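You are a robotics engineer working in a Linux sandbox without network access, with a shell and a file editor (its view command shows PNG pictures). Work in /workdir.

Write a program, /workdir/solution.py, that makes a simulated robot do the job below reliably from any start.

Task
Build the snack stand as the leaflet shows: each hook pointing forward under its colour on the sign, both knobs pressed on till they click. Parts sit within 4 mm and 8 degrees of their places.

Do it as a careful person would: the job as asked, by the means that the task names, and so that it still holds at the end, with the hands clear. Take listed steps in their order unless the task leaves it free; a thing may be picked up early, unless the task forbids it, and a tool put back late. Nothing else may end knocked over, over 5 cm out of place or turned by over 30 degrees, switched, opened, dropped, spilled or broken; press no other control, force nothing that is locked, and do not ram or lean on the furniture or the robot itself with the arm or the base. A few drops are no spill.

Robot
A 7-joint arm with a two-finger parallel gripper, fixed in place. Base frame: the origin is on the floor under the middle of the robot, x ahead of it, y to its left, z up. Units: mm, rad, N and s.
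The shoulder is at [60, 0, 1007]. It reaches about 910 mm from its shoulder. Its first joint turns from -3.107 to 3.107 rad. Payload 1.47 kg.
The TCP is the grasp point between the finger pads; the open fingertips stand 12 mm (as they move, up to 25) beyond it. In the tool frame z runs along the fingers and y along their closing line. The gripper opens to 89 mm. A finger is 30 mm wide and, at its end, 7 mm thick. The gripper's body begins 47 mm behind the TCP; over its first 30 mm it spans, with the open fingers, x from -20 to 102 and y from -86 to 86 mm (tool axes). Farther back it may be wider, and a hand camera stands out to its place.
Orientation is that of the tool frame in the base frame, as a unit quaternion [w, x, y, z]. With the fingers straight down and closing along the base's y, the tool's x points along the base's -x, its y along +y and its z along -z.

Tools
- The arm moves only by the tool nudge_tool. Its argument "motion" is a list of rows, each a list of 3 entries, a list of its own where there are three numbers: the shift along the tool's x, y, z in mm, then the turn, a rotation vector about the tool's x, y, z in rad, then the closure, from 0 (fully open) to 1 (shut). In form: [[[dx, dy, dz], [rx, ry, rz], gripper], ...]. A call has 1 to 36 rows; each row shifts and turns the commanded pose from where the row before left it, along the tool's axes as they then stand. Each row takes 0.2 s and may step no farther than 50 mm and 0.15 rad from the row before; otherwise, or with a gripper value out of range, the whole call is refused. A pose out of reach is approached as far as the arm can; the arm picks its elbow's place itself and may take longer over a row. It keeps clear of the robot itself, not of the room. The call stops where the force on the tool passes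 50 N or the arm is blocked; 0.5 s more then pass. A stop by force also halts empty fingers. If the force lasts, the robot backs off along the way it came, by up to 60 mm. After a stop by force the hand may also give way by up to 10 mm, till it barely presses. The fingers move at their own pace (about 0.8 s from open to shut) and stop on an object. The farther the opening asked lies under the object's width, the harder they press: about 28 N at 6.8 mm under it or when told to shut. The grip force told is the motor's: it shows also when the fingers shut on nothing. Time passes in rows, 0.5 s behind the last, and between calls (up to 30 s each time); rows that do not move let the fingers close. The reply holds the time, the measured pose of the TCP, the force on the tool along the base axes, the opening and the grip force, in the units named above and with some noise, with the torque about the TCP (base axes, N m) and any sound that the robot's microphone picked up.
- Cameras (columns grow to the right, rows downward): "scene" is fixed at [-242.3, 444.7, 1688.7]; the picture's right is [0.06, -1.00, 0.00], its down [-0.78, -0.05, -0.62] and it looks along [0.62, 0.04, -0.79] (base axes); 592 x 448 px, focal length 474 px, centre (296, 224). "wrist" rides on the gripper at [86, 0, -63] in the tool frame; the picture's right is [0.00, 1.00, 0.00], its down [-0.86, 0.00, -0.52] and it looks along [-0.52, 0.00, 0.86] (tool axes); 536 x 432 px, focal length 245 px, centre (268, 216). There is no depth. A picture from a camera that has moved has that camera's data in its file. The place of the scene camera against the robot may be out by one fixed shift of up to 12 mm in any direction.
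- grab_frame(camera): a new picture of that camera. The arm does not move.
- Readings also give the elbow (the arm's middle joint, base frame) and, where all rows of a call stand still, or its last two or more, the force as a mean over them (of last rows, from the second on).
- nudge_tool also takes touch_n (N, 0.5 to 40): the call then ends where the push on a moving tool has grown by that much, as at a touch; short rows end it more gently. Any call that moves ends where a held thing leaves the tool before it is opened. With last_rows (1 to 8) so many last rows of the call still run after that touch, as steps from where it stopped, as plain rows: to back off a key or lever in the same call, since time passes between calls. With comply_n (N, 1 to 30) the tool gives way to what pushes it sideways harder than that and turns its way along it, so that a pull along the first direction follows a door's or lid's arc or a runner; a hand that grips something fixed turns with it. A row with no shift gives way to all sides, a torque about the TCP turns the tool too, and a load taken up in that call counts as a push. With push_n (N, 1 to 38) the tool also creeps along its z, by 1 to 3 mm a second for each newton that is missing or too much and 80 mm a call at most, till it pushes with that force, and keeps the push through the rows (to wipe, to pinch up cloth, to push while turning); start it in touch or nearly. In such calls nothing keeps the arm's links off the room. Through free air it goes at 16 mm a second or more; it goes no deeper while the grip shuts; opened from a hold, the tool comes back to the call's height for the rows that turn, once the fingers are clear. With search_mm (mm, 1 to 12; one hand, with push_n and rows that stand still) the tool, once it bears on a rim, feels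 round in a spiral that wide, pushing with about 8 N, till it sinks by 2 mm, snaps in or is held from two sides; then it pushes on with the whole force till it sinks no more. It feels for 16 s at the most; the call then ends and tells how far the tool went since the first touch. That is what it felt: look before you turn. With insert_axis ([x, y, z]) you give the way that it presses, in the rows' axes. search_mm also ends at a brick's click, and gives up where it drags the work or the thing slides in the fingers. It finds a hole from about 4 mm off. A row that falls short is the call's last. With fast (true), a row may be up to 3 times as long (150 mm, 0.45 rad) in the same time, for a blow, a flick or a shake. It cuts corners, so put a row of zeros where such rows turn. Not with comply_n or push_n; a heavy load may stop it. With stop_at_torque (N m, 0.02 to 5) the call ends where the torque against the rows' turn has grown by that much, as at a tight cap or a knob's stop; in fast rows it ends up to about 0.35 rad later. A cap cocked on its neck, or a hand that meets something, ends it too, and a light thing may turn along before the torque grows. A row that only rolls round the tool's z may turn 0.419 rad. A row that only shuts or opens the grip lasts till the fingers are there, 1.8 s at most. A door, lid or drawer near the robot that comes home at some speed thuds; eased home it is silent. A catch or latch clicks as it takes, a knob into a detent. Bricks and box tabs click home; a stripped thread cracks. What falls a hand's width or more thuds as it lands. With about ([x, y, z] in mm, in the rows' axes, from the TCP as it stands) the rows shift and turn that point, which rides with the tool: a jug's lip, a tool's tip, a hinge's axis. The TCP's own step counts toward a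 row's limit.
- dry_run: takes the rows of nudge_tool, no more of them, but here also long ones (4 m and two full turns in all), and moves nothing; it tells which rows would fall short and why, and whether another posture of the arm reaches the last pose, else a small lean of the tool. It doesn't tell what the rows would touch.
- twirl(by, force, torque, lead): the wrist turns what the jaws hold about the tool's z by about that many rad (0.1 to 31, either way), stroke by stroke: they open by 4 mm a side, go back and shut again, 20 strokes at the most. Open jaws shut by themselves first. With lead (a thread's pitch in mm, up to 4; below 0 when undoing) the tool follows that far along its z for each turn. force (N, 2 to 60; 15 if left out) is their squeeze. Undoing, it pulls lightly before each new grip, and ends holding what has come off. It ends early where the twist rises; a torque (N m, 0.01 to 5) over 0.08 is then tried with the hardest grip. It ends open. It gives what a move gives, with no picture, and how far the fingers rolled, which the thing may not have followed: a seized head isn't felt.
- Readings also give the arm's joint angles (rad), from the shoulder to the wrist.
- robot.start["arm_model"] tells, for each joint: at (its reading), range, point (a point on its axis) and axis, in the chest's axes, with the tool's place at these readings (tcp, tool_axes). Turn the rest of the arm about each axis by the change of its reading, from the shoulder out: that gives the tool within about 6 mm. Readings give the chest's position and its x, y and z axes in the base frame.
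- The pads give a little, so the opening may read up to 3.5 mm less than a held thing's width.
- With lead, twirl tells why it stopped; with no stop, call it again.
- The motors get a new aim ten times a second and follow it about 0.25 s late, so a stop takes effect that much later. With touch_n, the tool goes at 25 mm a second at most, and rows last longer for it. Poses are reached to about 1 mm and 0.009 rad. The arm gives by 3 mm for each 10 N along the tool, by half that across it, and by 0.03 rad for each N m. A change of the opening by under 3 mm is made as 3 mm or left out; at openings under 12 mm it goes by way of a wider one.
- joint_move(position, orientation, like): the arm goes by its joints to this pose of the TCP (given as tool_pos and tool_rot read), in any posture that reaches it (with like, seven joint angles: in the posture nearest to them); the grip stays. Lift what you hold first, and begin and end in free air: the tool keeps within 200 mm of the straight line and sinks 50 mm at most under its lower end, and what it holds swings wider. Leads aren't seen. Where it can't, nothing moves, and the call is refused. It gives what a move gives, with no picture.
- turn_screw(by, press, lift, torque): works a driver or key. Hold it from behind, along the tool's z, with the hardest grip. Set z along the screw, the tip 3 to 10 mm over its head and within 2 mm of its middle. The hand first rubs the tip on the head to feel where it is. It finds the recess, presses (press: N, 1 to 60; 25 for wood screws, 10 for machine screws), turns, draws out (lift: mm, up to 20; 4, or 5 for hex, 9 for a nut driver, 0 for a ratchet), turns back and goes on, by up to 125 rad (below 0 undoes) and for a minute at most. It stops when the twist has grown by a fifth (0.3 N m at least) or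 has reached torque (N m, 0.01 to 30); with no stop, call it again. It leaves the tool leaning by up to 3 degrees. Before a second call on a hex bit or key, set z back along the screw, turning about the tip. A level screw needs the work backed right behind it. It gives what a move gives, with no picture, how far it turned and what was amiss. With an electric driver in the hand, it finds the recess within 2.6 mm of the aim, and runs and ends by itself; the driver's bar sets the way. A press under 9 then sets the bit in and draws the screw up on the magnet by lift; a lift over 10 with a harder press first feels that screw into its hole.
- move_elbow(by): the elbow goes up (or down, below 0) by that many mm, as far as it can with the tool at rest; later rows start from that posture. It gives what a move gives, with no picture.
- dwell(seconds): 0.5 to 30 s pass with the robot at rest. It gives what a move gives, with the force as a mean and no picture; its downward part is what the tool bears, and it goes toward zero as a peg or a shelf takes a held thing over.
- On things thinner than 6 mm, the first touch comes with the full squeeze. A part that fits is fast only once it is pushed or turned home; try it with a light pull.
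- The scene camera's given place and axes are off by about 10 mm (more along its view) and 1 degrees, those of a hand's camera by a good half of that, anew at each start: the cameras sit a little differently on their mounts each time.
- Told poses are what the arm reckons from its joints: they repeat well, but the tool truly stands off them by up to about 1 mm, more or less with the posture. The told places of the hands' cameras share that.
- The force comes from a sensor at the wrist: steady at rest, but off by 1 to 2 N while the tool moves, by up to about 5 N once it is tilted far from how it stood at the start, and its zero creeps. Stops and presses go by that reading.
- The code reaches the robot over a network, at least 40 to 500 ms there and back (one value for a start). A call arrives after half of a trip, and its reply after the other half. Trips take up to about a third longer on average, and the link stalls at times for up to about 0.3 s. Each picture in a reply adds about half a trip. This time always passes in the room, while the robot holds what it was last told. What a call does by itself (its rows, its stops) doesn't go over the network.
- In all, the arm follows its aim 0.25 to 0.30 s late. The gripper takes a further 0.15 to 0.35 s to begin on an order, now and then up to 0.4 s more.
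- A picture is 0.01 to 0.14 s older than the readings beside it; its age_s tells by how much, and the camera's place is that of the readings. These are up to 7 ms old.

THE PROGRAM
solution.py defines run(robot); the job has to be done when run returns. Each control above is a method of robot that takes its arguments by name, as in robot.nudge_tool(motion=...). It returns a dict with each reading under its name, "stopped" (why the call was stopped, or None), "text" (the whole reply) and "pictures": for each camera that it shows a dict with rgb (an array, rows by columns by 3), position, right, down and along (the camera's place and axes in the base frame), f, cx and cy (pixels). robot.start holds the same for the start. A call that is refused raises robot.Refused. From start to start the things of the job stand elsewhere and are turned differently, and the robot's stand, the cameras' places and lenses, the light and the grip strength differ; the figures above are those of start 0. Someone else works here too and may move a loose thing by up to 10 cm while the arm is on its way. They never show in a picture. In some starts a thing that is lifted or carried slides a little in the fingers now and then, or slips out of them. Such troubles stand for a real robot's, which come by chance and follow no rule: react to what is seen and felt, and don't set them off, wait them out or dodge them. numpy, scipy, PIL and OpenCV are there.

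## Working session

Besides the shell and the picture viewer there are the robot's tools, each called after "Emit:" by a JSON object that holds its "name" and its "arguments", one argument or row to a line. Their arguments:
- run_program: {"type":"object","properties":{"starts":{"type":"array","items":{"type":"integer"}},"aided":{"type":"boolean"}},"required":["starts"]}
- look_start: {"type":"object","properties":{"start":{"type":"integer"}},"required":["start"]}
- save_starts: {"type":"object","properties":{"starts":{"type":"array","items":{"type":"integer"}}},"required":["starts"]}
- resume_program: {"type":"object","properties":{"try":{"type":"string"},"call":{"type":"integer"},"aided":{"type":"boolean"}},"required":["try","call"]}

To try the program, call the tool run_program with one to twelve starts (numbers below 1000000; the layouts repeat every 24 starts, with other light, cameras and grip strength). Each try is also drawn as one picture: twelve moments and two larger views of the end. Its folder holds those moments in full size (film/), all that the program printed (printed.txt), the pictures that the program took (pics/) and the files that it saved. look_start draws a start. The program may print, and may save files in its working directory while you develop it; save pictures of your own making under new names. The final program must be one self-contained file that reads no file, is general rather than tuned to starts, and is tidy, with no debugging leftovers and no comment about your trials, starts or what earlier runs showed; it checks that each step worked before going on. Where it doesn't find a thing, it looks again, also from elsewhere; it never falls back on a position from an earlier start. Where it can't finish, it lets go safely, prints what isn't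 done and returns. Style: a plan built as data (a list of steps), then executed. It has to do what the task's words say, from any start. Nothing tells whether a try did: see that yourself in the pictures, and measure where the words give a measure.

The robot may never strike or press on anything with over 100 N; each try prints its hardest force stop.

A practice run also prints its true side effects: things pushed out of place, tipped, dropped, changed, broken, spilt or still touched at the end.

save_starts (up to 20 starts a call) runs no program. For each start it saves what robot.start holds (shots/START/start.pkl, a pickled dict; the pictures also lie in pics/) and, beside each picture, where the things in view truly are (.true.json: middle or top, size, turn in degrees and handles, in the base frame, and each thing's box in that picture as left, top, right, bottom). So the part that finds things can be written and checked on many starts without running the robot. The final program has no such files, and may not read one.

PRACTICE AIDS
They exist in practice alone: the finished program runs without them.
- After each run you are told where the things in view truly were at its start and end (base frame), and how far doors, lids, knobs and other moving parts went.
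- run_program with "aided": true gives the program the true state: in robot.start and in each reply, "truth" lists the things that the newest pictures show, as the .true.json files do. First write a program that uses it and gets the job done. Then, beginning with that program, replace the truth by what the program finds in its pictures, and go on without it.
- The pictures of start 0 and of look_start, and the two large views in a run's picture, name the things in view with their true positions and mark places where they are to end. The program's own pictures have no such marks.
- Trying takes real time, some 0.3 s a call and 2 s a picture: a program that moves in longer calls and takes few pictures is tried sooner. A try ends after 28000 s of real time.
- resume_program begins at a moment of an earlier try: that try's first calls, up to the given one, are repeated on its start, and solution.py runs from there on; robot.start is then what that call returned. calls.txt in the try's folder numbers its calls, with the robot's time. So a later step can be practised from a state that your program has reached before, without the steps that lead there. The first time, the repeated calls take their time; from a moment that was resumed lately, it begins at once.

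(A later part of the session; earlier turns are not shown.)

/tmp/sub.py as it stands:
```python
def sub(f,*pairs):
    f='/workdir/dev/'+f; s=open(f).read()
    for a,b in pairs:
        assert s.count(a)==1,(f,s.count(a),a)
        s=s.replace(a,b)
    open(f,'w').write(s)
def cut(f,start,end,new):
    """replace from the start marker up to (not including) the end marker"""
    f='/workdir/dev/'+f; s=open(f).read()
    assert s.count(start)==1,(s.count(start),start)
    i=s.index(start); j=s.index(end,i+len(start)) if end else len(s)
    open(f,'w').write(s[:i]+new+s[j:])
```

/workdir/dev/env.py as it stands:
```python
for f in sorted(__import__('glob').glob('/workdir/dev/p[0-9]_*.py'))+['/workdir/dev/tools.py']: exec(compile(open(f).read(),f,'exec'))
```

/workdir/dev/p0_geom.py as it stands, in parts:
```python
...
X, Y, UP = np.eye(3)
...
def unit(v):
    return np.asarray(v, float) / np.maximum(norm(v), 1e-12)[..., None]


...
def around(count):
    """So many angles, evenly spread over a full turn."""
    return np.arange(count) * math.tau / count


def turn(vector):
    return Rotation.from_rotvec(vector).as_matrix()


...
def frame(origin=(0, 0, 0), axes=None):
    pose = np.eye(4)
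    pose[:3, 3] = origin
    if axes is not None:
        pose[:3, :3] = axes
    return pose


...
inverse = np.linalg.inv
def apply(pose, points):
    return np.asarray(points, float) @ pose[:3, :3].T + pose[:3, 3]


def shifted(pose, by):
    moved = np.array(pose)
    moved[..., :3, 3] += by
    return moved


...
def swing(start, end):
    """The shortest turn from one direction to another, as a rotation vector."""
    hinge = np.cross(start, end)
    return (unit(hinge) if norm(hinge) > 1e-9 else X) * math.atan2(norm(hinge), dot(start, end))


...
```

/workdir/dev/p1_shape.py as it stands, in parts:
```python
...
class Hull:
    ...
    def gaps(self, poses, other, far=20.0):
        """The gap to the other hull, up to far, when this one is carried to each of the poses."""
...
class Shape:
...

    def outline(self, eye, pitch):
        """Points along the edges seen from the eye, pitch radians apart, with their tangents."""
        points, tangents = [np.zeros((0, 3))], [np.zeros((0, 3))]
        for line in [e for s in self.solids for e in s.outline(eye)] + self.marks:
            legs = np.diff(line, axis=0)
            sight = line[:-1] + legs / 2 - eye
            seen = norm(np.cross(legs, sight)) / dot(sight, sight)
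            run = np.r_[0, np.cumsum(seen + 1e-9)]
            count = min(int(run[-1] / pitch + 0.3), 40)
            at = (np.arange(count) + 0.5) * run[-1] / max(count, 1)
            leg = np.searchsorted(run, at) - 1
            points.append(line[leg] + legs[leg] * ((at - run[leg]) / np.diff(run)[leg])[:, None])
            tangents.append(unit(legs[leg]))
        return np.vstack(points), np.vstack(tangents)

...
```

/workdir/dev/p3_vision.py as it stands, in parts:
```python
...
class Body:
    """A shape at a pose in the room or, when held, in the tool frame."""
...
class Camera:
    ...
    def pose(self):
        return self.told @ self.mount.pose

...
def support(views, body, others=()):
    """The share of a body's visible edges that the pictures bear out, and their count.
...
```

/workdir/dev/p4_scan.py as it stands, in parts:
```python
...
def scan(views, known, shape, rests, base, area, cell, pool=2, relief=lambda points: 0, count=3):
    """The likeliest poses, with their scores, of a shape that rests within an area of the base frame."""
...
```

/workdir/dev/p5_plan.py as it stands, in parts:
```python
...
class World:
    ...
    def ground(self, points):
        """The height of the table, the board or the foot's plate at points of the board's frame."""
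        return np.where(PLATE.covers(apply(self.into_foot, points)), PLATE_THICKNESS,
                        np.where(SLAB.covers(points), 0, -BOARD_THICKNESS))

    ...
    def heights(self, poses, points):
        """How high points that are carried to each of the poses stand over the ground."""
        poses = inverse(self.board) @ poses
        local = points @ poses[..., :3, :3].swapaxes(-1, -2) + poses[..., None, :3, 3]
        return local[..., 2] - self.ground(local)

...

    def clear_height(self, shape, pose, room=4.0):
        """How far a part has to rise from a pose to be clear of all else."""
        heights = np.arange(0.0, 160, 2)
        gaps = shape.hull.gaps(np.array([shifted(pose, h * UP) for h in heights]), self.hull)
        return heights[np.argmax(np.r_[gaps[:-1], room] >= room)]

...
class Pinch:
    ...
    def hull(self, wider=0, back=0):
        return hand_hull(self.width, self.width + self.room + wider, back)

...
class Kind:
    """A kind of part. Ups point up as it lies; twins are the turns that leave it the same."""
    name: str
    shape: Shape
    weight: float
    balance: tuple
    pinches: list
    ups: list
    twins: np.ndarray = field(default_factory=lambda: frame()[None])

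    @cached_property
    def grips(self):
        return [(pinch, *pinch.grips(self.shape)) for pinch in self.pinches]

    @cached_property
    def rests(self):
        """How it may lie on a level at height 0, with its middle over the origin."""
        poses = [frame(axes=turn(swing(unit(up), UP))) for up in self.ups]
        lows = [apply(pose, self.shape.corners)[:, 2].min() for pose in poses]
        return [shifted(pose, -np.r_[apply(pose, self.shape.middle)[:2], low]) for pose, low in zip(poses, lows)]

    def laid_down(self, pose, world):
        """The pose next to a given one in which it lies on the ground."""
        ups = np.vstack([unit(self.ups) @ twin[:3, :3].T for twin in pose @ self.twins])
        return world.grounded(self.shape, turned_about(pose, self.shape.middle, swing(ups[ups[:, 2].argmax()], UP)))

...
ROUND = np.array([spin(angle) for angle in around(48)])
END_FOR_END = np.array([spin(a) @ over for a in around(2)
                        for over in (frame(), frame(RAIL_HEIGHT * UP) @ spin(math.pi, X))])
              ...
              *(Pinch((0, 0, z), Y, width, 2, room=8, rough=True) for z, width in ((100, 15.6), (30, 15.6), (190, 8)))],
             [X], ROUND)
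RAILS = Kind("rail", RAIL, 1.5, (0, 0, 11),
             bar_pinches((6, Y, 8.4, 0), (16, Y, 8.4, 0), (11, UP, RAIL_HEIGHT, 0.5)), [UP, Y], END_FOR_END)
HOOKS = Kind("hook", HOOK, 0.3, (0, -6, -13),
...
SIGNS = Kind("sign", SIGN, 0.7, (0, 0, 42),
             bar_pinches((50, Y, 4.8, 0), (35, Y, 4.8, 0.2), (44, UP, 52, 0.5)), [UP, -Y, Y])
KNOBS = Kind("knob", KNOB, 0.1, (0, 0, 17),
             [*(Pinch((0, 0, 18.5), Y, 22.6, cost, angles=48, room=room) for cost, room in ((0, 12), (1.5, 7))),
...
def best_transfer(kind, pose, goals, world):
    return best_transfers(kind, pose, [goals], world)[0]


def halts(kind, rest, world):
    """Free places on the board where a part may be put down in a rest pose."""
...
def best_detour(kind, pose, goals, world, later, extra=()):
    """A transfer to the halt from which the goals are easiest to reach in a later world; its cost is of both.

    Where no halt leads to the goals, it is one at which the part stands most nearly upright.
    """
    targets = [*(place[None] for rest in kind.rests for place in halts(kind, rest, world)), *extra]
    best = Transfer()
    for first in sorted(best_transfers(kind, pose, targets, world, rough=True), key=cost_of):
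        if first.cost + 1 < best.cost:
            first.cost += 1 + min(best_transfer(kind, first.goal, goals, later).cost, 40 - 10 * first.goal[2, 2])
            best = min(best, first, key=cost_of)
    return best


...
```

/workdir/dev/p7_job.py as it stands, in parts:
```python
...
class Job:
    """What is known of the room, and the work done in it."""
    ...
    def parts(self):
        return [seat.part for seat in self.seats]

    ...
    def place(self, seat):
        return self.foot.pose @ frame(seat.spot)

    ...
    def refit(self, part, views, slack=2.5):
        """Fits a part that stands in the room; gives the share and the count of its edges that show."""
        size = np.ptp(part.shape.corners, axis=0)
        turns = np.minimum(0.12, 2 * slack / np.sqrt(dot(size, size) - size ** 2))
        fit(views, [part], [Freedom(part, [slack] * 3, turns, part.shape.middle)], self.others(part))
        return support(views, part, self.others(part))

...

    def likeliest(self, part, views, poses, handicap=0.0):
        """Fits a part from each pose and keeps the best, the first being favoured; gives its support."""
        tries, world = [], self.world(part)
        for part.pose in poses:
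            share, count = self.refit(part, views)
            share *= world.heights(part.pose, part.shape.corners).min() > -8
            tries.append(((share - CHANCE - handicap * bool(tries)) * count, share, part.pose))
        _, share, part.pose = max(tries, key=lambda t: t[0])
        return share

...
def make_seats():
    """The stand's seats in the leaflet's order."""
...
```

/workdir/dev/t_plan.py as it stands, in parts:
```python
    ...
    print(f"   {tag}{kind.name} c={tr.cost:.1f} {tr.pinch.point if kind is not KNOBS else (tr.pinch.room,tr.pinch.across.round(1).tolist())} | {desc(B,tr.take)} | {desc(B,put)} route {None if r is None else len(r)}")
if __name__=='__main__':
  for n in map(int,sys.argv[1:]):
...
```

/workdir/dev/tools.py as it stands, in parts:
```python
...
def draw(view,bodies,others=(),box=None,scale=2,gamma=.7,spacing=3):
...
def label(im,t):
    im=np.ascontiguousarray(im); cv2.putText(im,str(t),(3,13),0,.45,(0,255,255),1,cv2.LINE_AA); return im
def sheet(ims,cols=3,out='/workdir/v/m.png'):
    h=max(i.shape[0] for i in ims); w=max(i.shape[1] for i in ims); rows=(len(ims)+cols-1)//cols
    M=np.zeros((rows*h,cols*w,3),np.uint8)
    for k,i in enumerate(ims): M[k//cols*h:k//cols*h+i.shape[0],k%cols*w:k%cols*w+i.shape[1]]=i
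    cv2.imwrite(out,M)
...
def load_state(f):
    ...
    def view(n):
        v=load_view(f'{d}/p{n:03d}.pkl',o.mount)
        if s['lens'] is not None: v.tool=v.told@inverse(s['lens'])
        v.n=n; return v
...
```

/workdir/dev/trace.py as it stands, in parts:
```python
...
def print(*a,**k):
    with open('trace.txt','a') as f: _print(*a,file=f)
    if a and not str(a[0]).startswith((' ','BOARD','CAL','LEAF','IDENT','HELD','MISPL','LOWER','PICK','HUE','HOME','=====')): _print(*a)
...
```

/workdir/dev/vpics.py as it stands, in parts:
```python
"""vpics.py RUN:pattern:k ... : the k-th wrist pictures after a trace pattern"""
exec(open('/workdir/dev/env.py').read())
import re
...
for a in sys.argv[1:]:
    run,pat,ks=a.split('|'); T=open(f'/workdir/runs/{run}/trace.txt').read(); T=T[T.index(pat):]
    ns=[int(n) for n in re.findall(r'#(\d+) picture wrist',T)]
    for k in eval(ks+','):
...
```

```bash
cd /workdir/dev; cat > /tmp/e1.py <<'E'
exec(open('/tmp/sub.py').read())
sub('p1_shape.py',
('''    def outline(self, eye, pitch):''','''    def resting(self, axes):
        """The pose with these axes in which it stands on the level 0, with its middle over the origin."""
        return frame(-np.r_[axes[:2] @ self.middle, (self.corners @ axes[2]).min()], axes)

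    def outline(self, eye, pitch):'''))
sub('p5_plan.py',
('''    """A kind of part. Ups point up as it lies; twins are the turns that leave it the same."""''',
'''    """A kind of part. Ups point up as it lies; twins are the turns that leave it the same.

    A long part may also come to lean on things, rolled about its length by any of the rolls.
    """'''),
('''    twins: np.ndarray = field(default_factory=lambda: frame()[None])
''','''    twins: np.ndarray = field(default_factory=lambda: frame()[None])
    rolls: tuple = ()
'''),
('''        poses = [frame(axes=turn(swing(unit(up), UP))) for up in self.ups]
        lows = [apply(pose, self.shape.corners)[:, 2].min() for pose in poses]
        return [shifted(pose, -np.r_[apply(pose, self.shape.middle)[:2], low]) for pose, low in zip(poses, lows)]
''','''        return [self.shape.resting(turn(swing(unit(up), UP))) for up in self.ups]

    @cached_property
    def leanings(self):
        """Like the rests, but rolled, sloping and off the ground."""
        ways = itertools.product(self.rolls, np.linspace(-0.36, 0.36, 9), (0, 10, 20, 30))
        return [shifted(self.shape.resting(turn(slope * Y) @ turn(roll * X) @ self.rests[0][:3, :3]), height * UP)
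                for roll, slope, height in ways if height + 150 * abs(slope) < 60]
'''),
("             [X], ROUND)\n","             [X], ROUND, [0])\n"),
("[UP, Y], END_FOR_END)","[UP, Y], END_FOR_END,\n             around(8)[:3])"),
("[UP, -Y, Y])\n","[UP, -Y, Y],\n             rolls=around(16)[:9])\n"),
('''    targets = [*(place[None] for rest in kind.rests for place in halts(kind, rest, world)), *extra]
''','''    rests = [*kind.rests, kind.shape.resting((inverse(world.board) @ pose)[:3, :3])]
    targets = [*(place[None] for rest in rests for place in halts(kind, rest, world)), *extra]
'''),
('''            first.cost += 1 + min(best_transfer(kind, first.goal, goals, later).cost, 40 - 10 * first.goal[2, 2])
''','''            halt = first.goal
            if world.heights(halt, kind.shape.corners).min() < 10:
                halt = kind.laid_down(halt, world)
            first.cost += 1 + min(best_transfer(kind, halt, goals, later).cost, 40 - 10 * halt[2, 2])
'''),
('''    def clear_height(self''','''    def bears(self, shape, pose):
        """Whether a shape at a pose roughly touches something, and does not lie deep in it."""
        return -6 < min(shape.hull.gaps(pose, self.things)[0], self.heights(pose, shape.corners).min()) < 6

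    def clear_height(self'''))
sub('p7_job.py',
('''    def likeliest(self''','''    def leanings(self, part, views, area):
        """Poses within an area where the views suggest a part that leans on other things."""
        world, others = self.world(part), self.others(part)
        found = scan(views, others, part.shape, part.kind.leanings, world.board, area, 1.5, count=2)
        trials = [Body(part.shape, pose) for _, pose in found if world.bears(part.shape, pose)][:12]
        for trial in trials:
            self.refit(trial, views, 5)
        return [trial.pose for trial in trials]

    def likeliest(self'''))
E
python3 /tmp/e1.py; cat > t_lean.py <<'E'
exec(open('/workdir/dev/env.py').read())
import re
def job_of(s):
    job=Job.__new__(Job); job.seats=make_seats(); job.board,job.foot,job.leaflet=s.board,s.foot,s.leaflet
    for seat,b in zip(job.seats,s.parts): seat.part.pose,seat.part.held=b.pose,b.held
    return job
if __name__=='__main__':
  ims=[]
  for a in sys.argv[1:]:
    run,pat,k=a.split('|'); T=open(f'/workdir/runs/{run}/trace.txt').read(); T=T[T.index(pat):]; T=T[:T.index('\n',T.index('IDENT'))]
    ns=[int(n) for n in re.findall(r'#(\d+) picture wrist',T)][1:]
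    s=load_state(glob.glob(f'/workdir/runs/{run}/s{ns[-1]:03d}_ident.pkl')[0]); job=job_of(s); part=job.parts[int(k)]
    views=[s.view(n) for n in ns[:2]]; area=apply(inverse(s.board.pose),part.middle)[:2]+[[-110],[110]]
    print(run,ns,T.split('|')[-1],len(part.kind.leanings)); t=time.time()
    poses=job.leanings(part,views,area); t1=time.time()
    for q in poses[:12]: b=Body(part.shape,q); print('    ',apply(inverse(s.board.pose),b.middle).round(),'tilt %.0f'%math.degrees(math.acos(q[2,2])),'%.2f/%d'%support(views,b,job.others(part)))
    share=job.likeliest(part,views,poses); print('  ->%.2f'%share,apply(inverse(s.board.pose),part.middle).round(),'tilt %.0f'%math.degrees(math.acos(part.pose[2,2])),'%.0f s + %.0f s'%(t1-t,time.time()-t1))
    ims+=[label(draw(v,[part],job.others(part),scale=1),run) for v in views]
  sheet(ims[:6],3)
E
OMP_NUM_THREADS=1 python3 t_lean.py "025_start25|fit the sign: INJ|6" "025_start38|fit the right post: INJ|1" "025_start27|fit the right post: INJ|1" "025_start28|fit the sign: INJ|6"
```

```text
025_start25 [435, 437]  est-true [2.0, 16.7, 97.1] true [-245.0, 87.0, 36.0] yaw -56.0 tilt 39 234
     [-244.   89.   37.] tilt 38 0.80/98
     [-244.   89.   37.] tilt 38 0.80/98
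     [-244.   89.   38.] tilt 39 0.79/98
     [-245.   89.   40.] tilt 39 0.77/94
     [-244.   89.   39.] tilt 39 0.78/97
     [-244.   89.   37.] tilt 38 0.80/96
     [-244.   89.   37.] tilt 39 0.80/97
     [-248.   98.   65.] tilt 148 0.50/90
     [-244.   90.   39.] tilt 39 0.75/94
     [-240.  109.   44.] tilt 175 0.38/75
     [-243.   98.   51.] tilt 146 0.48/90
     [-244.   89.   38.] tilt 39 0.80/96
  ->0.80 [-244.   89.   37.] tilt 38 18 s + 1 s
025_start38 [201, 203]  est-true [1.8, 0.9, -8.0] true [86.0, 107.0, 46.0] yaw -147.0 tilt 90 26
     [ 86. 107.  46.] tilt 91 0.61/41
     [ 86. 107.  45.] tilt 90 0.60/41
     [ 86. 107.  46.] tilt 92 0.58/41
     [ 88. 107.  39.] tilt 103 0.32/50
     [ 86. 108.  39.] tilt 99 0.39/48
     [ 81. 108.  43.] tilt 75 0.32/49
     [ 86. 107.  48.] tilt 101 0.45/44
     [136.  96.  49.] tilt 106 0.20/50
     [138.  96.  45.] tilt 99 0.26/41
     [ 88. 109.  55.] tilt 109 0.43/43
     [141.  95.  47.] tilt 87 0.29/38
     [132.  95.  41.] tilt 80 0.23/46
  ->0.63 [ 86. 107.  45.] tilt 90 3 s + 1 s
025_start27 [106, 109, 111, 113]  est-true [1.3, -0.1, -1.5] true [148.0, 30.0, 14.0] yaw -96.0 tilt 88 26
     [151.  29.  12.] tilt 88 0.41/46
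     [151.  29.  12.] tilt 88 0.41/46
     [154.  35.  37.] tilt 107 0.23/50
     [150.  31.  13.] tilt 89 0.35/46
     [131.  24.  36.] tilt 102 0.25/49
     [161.  41.  46.] tilt 109 0.26/51
     [151.  37.  13.] tilt 93 0.29/47
     [164.  43.  31.] tilt 101 0.30/38
     [190.  52.  15.] tilt 93 0.29/39
     [196.  65.  43.] tilt 106 0.25/46
     [187.  60.  44.] tilt 106 0.28/42
     [121.  21.  46.] tilt 111 0.24/51
  ->0.42 [152.  29.  10.] tilt 89 3 s + 1 s
025_start28 [485, 487]  est-true [-1.2, -0.2, -0.1] true [-294.0, 78.0, 26.0] yaw -45.0 tilt 123 234
     [-305.  111.   32.] tilt 177 0.13/126
     [-267.  110.   74.] tilt 4 0.15/129
     [-313.  105.   81.] tilt 157 0.16/109
     [-274.  104.   33.] tilt 177 0.26/97
     [-331.  106.   79.] tilt 20 0.19/123
     [-332.  107.   69.] tilt 165 0.17/114
     [-295.   77.   26.] tilt 123 0.79/120
     [-295.   77.   26.] tilt 123 0.79/121
     [-277.  111.   81.] tilt 20 0.16/131
     [-332.  111.   84.] tilt 159 0.19/130
     [-294.   81.   28.] tilt 120 0.37/122
     [-331.  110.   68.] tilt 165 0.16/132
  ->0.79 [-295.   77.   26.] tilt 123 17 s + 1 s
```

```bash
cd /workdir; ls dev; wc -l dev/p*.py
```

```text
build.sh
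debug.py
env.py
exp1.py
exp2.py
hist2.py
inject.py
mkresume.py
mont.py
moves.py
only_stock.py
only_survey.py
p0_geom.py
p1_shape.py
p2_parts.py
p3_vision.py
p4_scan.py
p5_plan.py
p6_arm.py
p7_job.py
t2.sh
t_drops.py
t_edge.py
t_fall.py
t_flip.py
t_held.py
t_ident.py
t_ident_show.py
t_lean.py
t_plan.py
t_slide.py
t_slide_show.py
tools.py
tr.sh
trace.py
vpics.py
vstate.py
   98 dev/p0_geom.py
  162 dev/p1_shape.py
  104 dev/p2_parts.py
  242 dev/p3_vision.py
   78 dev/p4_scan.py
  412 dev/p5_plan.py
  132 dev/p6_arm.py
  704 dev/p7_job.py
 1932 total
```

```bash
cd /workdir/dev; cat p0_geom.py p1_shape.py p2_parts.py
```

```text
"""Builds the snack stand: posts, rail, hooks, sign and knobs, in the leaflet's order.

Things are found by fitting the edges of their models to the pictures. Grips, routes and
viewpoints are chosen against the same models. Units are mm, rad and N; poses are 4 x 4 matrices.
"""

import copy
import itertools
import math
from contextlib import suppress
from dataclasses import dataclass, field
from functools import cache, cached_property, reduce
from typing import Callable

import cv2
import numpy as np
from scipy.spatial.transform import Rotation

# ---------------------------------------------------------------- geometry

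X, Y, UP = np.eye(3)
FINGERS_DOWN = np.diag([1.0, -1.0, -1.0])


def norm(v):
    return np.linalg.norm(v, axis=-1)


def dot(a, b):
    return (a * b).sum(-1)


def unit(v):
    return np.asarray(v, float) / np.maximum(norm(v), 1e-12)[..., None]


def wrap(angle):
    return (angle + math.pi) % math.tau - math.pi


def around(count):
    """So many angles, evenly spread over a full turn."""
    return np.arange(count) * math.tau / count


def turn(vector):
    return Rotation.from_rotvec(vector).as_matrix()


def rotvec(matrix):
    return Rotation.from_matrix(matrix[..., :3, :3]).as_rotvec()


def frame(origin=(0, 0, 0), axes=None):
    pose = np.eye(4)
    pose[:3, 3] = origin
    if axes is not None:
        pose[:3, :3] = axes
    return pose


def spin(angle, axis=UP):
    return frame(axes=turn(axis * angle))


inverse = np.linalg.inv


def apply(pose, points):
    return np.asarray(points, float) @ pose[:3, :3].T + pose[:3, 3]


def shifted(pose, by):
    moved = np.array(pose)
    moved[..., :3, 3] += by
    return moved


def turned_about(pose, point, vector):
    """A pose turned about one of its points, by a rotation vector of the room."""
    pivot = apply(pose, point)
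    return frame(pivot, turn(vector)) @ frame(-pivot) @ pose


def bearing_of(v):
    return math.atan2(v[1], v[0])


def swing(start, end):
    """The shortest turn from one direction to another, as a rotation vector."""
    hinge = np.cross(start, end)
    return (unit(hinge) if norm(hinge) > 1e-9 else X) * math.atan2(norm(hinge), dot(start, end))


def tool_axes(bearing, tilt=0.0):
    """Camera side towards the bearing, fingers swung that way from straight down by tilt."""
    return turn(UP * bearing) @ turn(-Y * tilt) @ FINGERS_DOWN


# ---------------------------------------------------------------- shapes

SKIN = 0.2


class Block:
    """A box between two corners."""

    def __init__(self, low, high):
        self.low, self.high = np.array(low, float), np.array(high, float)

    def corners(self):
        return np.array([np.where(k, self.high, self.low) for k in np.ndindex(2, 2, 2)])

    def covers(self, points):
        return ((points > self.low) & (points < self.high))[..., :2].all(-1)

    def prisms(self):
        return [(frame((self.low + self.high) / 2), [*(self.high - self.low) / 2, 0])]

    def outline(self, eye):
        c = self.corners()
        return [c[[i, i + bit]] for i in range(8) for bit in (1, 2, 4) if not i & bit]

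    def hides(self, points, eye):
        ray = eye - points
        ray[np.abs(ray) < 1e-9] = 1e-9
        a, b = (self.low + SKIN - points) / ray, (self.high - SKIN - points) / ray
        return np.maximum(np.minimum(a, b).max(1), 0) < np.minimum(np.maximum(a, b).min(1), 1)


class Turned:
    """A solid of revolution; the profile lists (height, radius) along the axis."""

    def __init__(self, base, profile, axis=UP, rims=None):
        self.base, self.axis, self.profile = np.array(base, float), unit(axis), profile
        self.rims = profile if rims is None else rims
        self.side = unit(np.cross(self.axis, [0.36, 0.8, 0.1]))
        self.spans = [(a, b) for a, b in zip(profile, profile[1:]) if b[0] > a[0]]

    def circle(self, height, radius, count=25):
        angle = np.linspace(0, math.tau, count)[:, None]
        across = np.cos(angle) * self.side + np.sin(angle) * np.cross(self.axis, self.side)
        return self.base + height * self.axis + radius * across

    def corners(self):
        return np.vstack([self.circle(h, r, 13) for h, r in self.profile])

    def prisms(self):
        axes = turn(swing(UP, self.axis))
        return [(frame(self.base + self.axis * (h0 + h1) / 2, axes), [0, 0, (h1 - h0) / 2, max(r0, r1)])
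                for (h0, r0), (h1, r1) in self.spans]

    def outline(self, eye):
        lines = [self.circle(h, r) for h, r in self.rims]
        height = (eye - self.base) @ self.axis
        out = eye - self.base - height * self.axis
        for (h0, r0), (h1, r1) in self.spans:
            cos = (r0 + (r1 - r0) * (height - h0) / (h1 - h0)) / max(norm(out), 1e-9)
            if abs(cos) < 1:
                for sin in (math.sqrt(1 - cos * cos), -math.sqrt(1 - cos * cos)):
                    way = cos * unit(out) + sin * np.cross(self.axis, unit(out))
                    lines.append(self.base + np.outer([h0, h1], self.axis) + np.outer([r0, r1], way))
        return lines

    def hides(self, points, eye):
        start, ray = points - self.base, eye - points
        h, rise = start @ self.axis, ray @ self.axis + 1e-9
        start, ray = start - np.outer(h, self.axis), ray - np.outer(rise, self.axis)
        hidden = np.zeros(len(points), bool)
        for (h0, r0), (h1, r1) in self.spans:
            slope = (r1 - r0) / (h1 - h0)
            ta, tb = (h0 + SKIN - h) / rise, (h1 - SKIN - h) / rise
            t0, t1 = np.maximum(np.minimum(ta, tb), 0), np.minimum(np.maximum(ta, tb), 1)
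            radius, growth = r0 - SKIN + slope * (h - h0), slope * rise
            a = dot(ray, ray) - growth ** 2 + 1e-12
            b = dot(start, ray) - radius * growth
            c = dot(start, start) - radius ** 2
            for t in (t0, t1, np.clip(-b / a, t0, t1)):
                hidden |= (t0 < t1) & (a * t * t + 2 * b * t + c < 0)
        return hidden


@dataclass
class Hull:
    """Boxes and cylinders to keep apart: their frames, and their half sizes with their radius."""
    frames: np.ndarray
    sizes: np.ndarray

    def __add__(self, other):
        return Hull(np.concatenate([self.frames, other.frames]), np.concatenate([self.sizes, other.sizes]))

    def at(self, pose):
        return Hull(pose @ self.frames, self.sizes)

    @cached_property
    def bounds(self):
        return self.sizes[:, :3] + self.sizes[:, 3:] * [1, 1, 0]

    def gaps(self, poses, other, far=20.0):
        """The gap to the other hull, up to far, when this one is carried to each of the poses."""
        poses = np.reshape(poses, (-1, 1, 4, 4))
        if len(poses) > 64:
            return np.concatenate([self.gaps(half, other, far) for half in np.array_split(poses, 2)])
        frames = poses @ self.frames
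        back = inverse(other.frames)[:, :3]
        local = (frames[..., 3] @ back.reshape(-1, 4).T).reshape(*frames.shape[:2], len(back), 3)
        rough = norm(np.maximum(np.abs(local) - other.bounds, 0)) - norm(self.bounds)[:, None]
        pose, own, its = np.nonzero(rough < far)
        a, b = frames[pose, own, :3].swapaxes(1, 2), other.frames[its, :3].swapaxes(1, 2)
        crosses = np.cross(a[:, :3, None], b[:, None, :3]).reshape(-1, 9, 3)
        ways = unit(np.concatenate([a[:, :3], b[:, :3], crosses + 1e-6], 1))
        room = np.abs(dot(ways, (a - b)[:, 3:]))
        for axes, size in ((a[:, :3], self.sizes[own]), (b[:, :3], other.sizes[its])):
            cos = np.abs(ways @ axes.swapaxes(1, 2))
            room -= dot(cos, size[:, None, :3]) + size[:, 3:] * np.sqrt(np.maximum(1 - cos[..., 2] ** 2, 0))
        gaps = np.full(len(frames), far)
        np.minimum.at(gaps, pose, room.max(1, initial=-np.inf))
        return gaps


class Shape:
    """Solids, marks (polylines) that show on their faces, and rough solids with no known edges."""

    def __init__(self, solids, marks=(), rough=()):
        self.solids, self.bulk = list(solids), [*solids, *rough]
        self.marks = [np.array(m, float) for m in marks]
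        self.corners = np.vstack([s.corners() for s in self.bulk])
        self.middle = (self.corners.min(0) + self.corners.max(0)) / 2
        self.radius = norm(self.corners - self.middle).max()
        self.hull = Hull(*map(np.array, zip(*(p for s in self.bulk for p in s.prisms()))))

    def resting(self, axes):
        """The pose with these axes in which it stands on the level 0, with its middle over the origin."""
        return frame(-np.r_[axes[:2] @ self.middle, (self.corners @ axes[2]).min()], axes)

    def outline(self, eye, pitch):
        """Points along the edges seen from the eye, pitch radians apart, with their tangents."""
        points, tangents = [np.zeros((0, 3))], [np.zeros((0, 3))]
        for line in [e for s in self.solids for e in s.outline(eye)] + self.marks:
            legs = np.diff(line, axis=0)
            sight = line[:-1] + legs / 2 - eye
            seen = norm(np.cross(legs, sight)) / dot(sight, sight)
            run = np.r_[0, np.cumsum(seen + 1e-9)]
            count = min(int(run[-1] / pitch + 0.3), 40)
            at = (np.arange(count) + 0.5) * run[-1] / max(count, 1)
            leg = np.searchsorted(run, at) - 1
            points.append(line[leg] + legs[leg] * ((at - run[leg]) / np.diff(run)[leg])[:, None])
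            tangents.append(unit(legs[leg]))
        return np.vstack(points), np.vstack(tangents)

    def hides(self, points, eye):
        near = norm(np.cross(unit(points - eye), self.middle - eye)) < self.radius
        if near.any():
            near[near] = np.any([solid.hides(points[near], eye) for solid in self.bulk], 0)
        return near


def ring(centre, radius):
    return Turned(centre, [(0, radius)]).circle(0, radius)


# ---------------------------------------------------------------- the kit
# The board's frame has its origin in the middle of its top, x to the right and y to the back.
# The foot's frame is the same as long as the foot stands where the board has it.

BOARD_HALF, BOARD_THICKNESS = np.array([440.0, 160.0]), 9.0
PLATE_THICKNESS, STAND_Y, SOCKET_TOP = 5.0, 100.0, 37.5
POST_LENGTH, POST_SHOULDER = 263.0, 160.0
RAIL_HEIGHT, SIGN_HEIGHT, KNOB_LENGTH = 22.0, 70.0, 28.0
HOOK_CROWN, HOOK_HEIGHT = 12.0, 30.0
SIDES, FIELDS = (-125.0, 125.0), (-78.0, 0.0, 78.0)

TABLE_RIM = [(x, y, -BOARD_THICKNESS) for x, y in ((-598, 200), (-598, -188.4), (598, -188.4), (598, 200))]
POSTS_KEPT = [(230, 110, 0), (320, 110, 0)]
HOOKS_KEPT = [(210, 20, 45), (290, 20, 45), (370, 20, 45)]
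SIGN_KEPT = (-295, 60, 0)

POST_SEAT = 5.5
RAIL_SEAT = POST_SEAT + POST_SHOULDER
SIGN_SEAT = RAIL_SEAT + RAIL_HEIGHT
HOOK_SEAT = SIGN_SEAT + HOOK_CROWN
KNOB_SEAT = SIGN_SEAT + SIGN_HEIGHT


def field_border(x):
    return [(x + side * 35.7, -2.5, z) for side, z in ((-1, 22), (1, 22), (1, 66), (-1, 66), (-1, 22))]


def rectangle(low, high):
    return [(a[0], b[1], 0) for a, b in ((low, low), (high, low), (high, high), (low, high), (low, low))]


def holders(y, gap, height):
    return [Block((x - 7, y + side * (gap + 2.5) - 2.5, 0), (x + 7, y + side * (gap + 2.5) + 2.5, height))
            for x in (-385, -205) for side in (-1, 1)]


SLAB = Block((*-BOARD_HALF, -BOARD_THICKNESS), (*BOARD_HALF, 0))
TABLE = Block((-700, -300, -40), (700, 500, -BOARD_THICKNESS))
FIXTURES = Shape([Block((-440, 152, 0), (440, 160, 25)), Block((180, 16, 0), (400, 24, 33)),
                  *(Turned(at, [(0, 16), (30, 16)]) for at in POSTS_KEPT),
                  *holders(-70, 5, 10), *holders(60, 3, 30)],
                 rough=[Block((-700, 330, 0), (700, 500, 600))])
BOARD = Shape([SLAB, *FIXTURES.solids], [TABLE_RIM])
PLATE = Block((-144.7, -14.5, 0), (144.7, 129.3, PLATE_THICKNESS))
SOCKETS = Shape([Turned((x, STAND_Y, 0), [(PLATE_THICKNESS, 14), (SOCKET_TOP, 14)]) for x in SIDES])
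FOOT = Shape([PLATE, *SOCKETS.solids], [ring((x, STAND_Y, SOCKET_TOP), r) for x in SIDES for r in (8.3, 10.1)])
SETTING = Shape(BOARD.solids + FOOT.solids, BOARD.marks + FOOT.marks)
SETTING_PLAN = Shape([], [rectangle(-BOARD_HALF, (440, 152)), *[rectangle(PLATE.low, PLATE.high)] * 2],
                     [Block(SLAB.low, SLAB.high - UP)])
LEAFLET = Shape([Block((-210, 0, 0), (210, 2, 303))], rough=[Block((-208, 3, 20), (208, 50, 298))])
LEAFLET_AT = frame((-342, 172, -8), turn(-X * 0.52))

POST = Shape([Turned((0, 0, 0), [(0, 7.8), (POST_SHOULDER, 7.8), (POST_SHOULDER, 3.9), (257, 3.9),
                                 (POST_LENGTH, 1.4)],
                     rims=[(0, 7.8), (POST_SHOULDER, 7.8), (POST_LENGTH, 1.4)])])
RAIL = Shape([Block((-117, -4.2, 0), (117, 4.2, RAIL_HEIGHT)),
              *(Turned((x, 0, 0), [(0, 9), (RAIL_HEIGHT, 9)]) for x in SIDES)],
             [ring((x, 0, z), 4.2) for x in SIDES for z in (0, RAIL_HEIGHT)])
HOOK = Shape([Block((-10.8, -9.6, -HOOK_CROWN), (10.8, 9.6, 0)),
              Block((-10.8, -9.6, -HOOK_HEIGHT), (10.8, -5, -1)),
              Block((-10.8, 5, -HOOK_HEIGHT), (10.8, 9.6, -1)),
              Turned((0, -9.6, -20.4), [(0, 1.3), (78, 1.3)], -Y, []),
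              Turned((0, -87.6, -20.4), [(0, 1.3), (13.4, 1.3)], (0, -12, 6), [(13.4, 1.3)])])
SIGN = Shape([Block((-117, -2.4, 18), (117, 2.4, 69.7)),
              *(Turned((x, 0, 0), [(0, 9.3), (SIGN_HEIGHT, 9.3)]) for x in SIDES)],
             [*(ring((x, 0, z), 4.6) for x in SIDES for z in (0, SIGN_HEIGHT)), *map(field_border, FIELDS)])
KNOB = Shape([Turned((0, 0, 0), [(0, 9.2), (11.2, 9.2), (14.2, 11.3), (23, 11.3), (KNOB_LENGTH, 7)],
                     rims=[(0, 9.2), (23, 11.3), (KNOB_LENGTH, 7)])],
             [ring((0, 0, 0), 5.5)])

# ---------------------------------------------------------------- the hand, in the tool frame

FULL_OPENING = 88.8
LENS = np.array([86.0, 0.0, -63.0])
HAND_BODY = [Block((-24, -52, -80), (24, 52, -45)), Block((-34, -50, -150), (34, 50, -80)),
             Block((-50, -19, -120), (-22, 19, -78)), Turned((0, 0, 0), [(-300, 55), (-150, 55)])]
HAND_CAMERA = [Block((74, -14, -92), (104, 14, -52)), Block((30, -6, -122), (76, 6, -78))]
BETWEEN_PADS = Shape([Block((-13, -2, -12), (13, 2, 22))]).hull
FINGER = ((15, 7, 0, 9), (15, 13, 9, 40), (12, 24, 36, 55), (7, 48, 52, 100))


def finger_reach(opening):
    """How far the fingertips stand beyond the TCP."""
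    return 25 - 13 * (opening / FULL_OPENING) ** 2


def fingers(narrow, wide):
    """Blocks round all that the fingers sweep between two openings."""
    blocks = []
    for (half_width, thickness, front, back), side in itertools.product(FINGER, (-1, 1)):
        inner, outer = sorted((side * narrow / 2, side * (wide / 2 + thickness)))
        blocks.append(Block((-half_width, inner, finger_reach(wide) - back),
                            (half_width, outer, finger_reach(narrow) - front)))
    return blocks


@cache
def hand_hull(narrow, wide, back=0, webbed=True):
    """All that the hand sweeps between two openings and as it draws back; a web fills it behind the pads."""
    camera = [Block(block.low - back * UP, block.high) for block in HAND_CAMERA]
    web = [Block((-12, -wide / 2 - 1, -45), (12, wide / 2 + 1, -12))] * webbed
    return Shape([], rough=HAND_BODY + camera + web + fingers(narrow, wide)).hull
```

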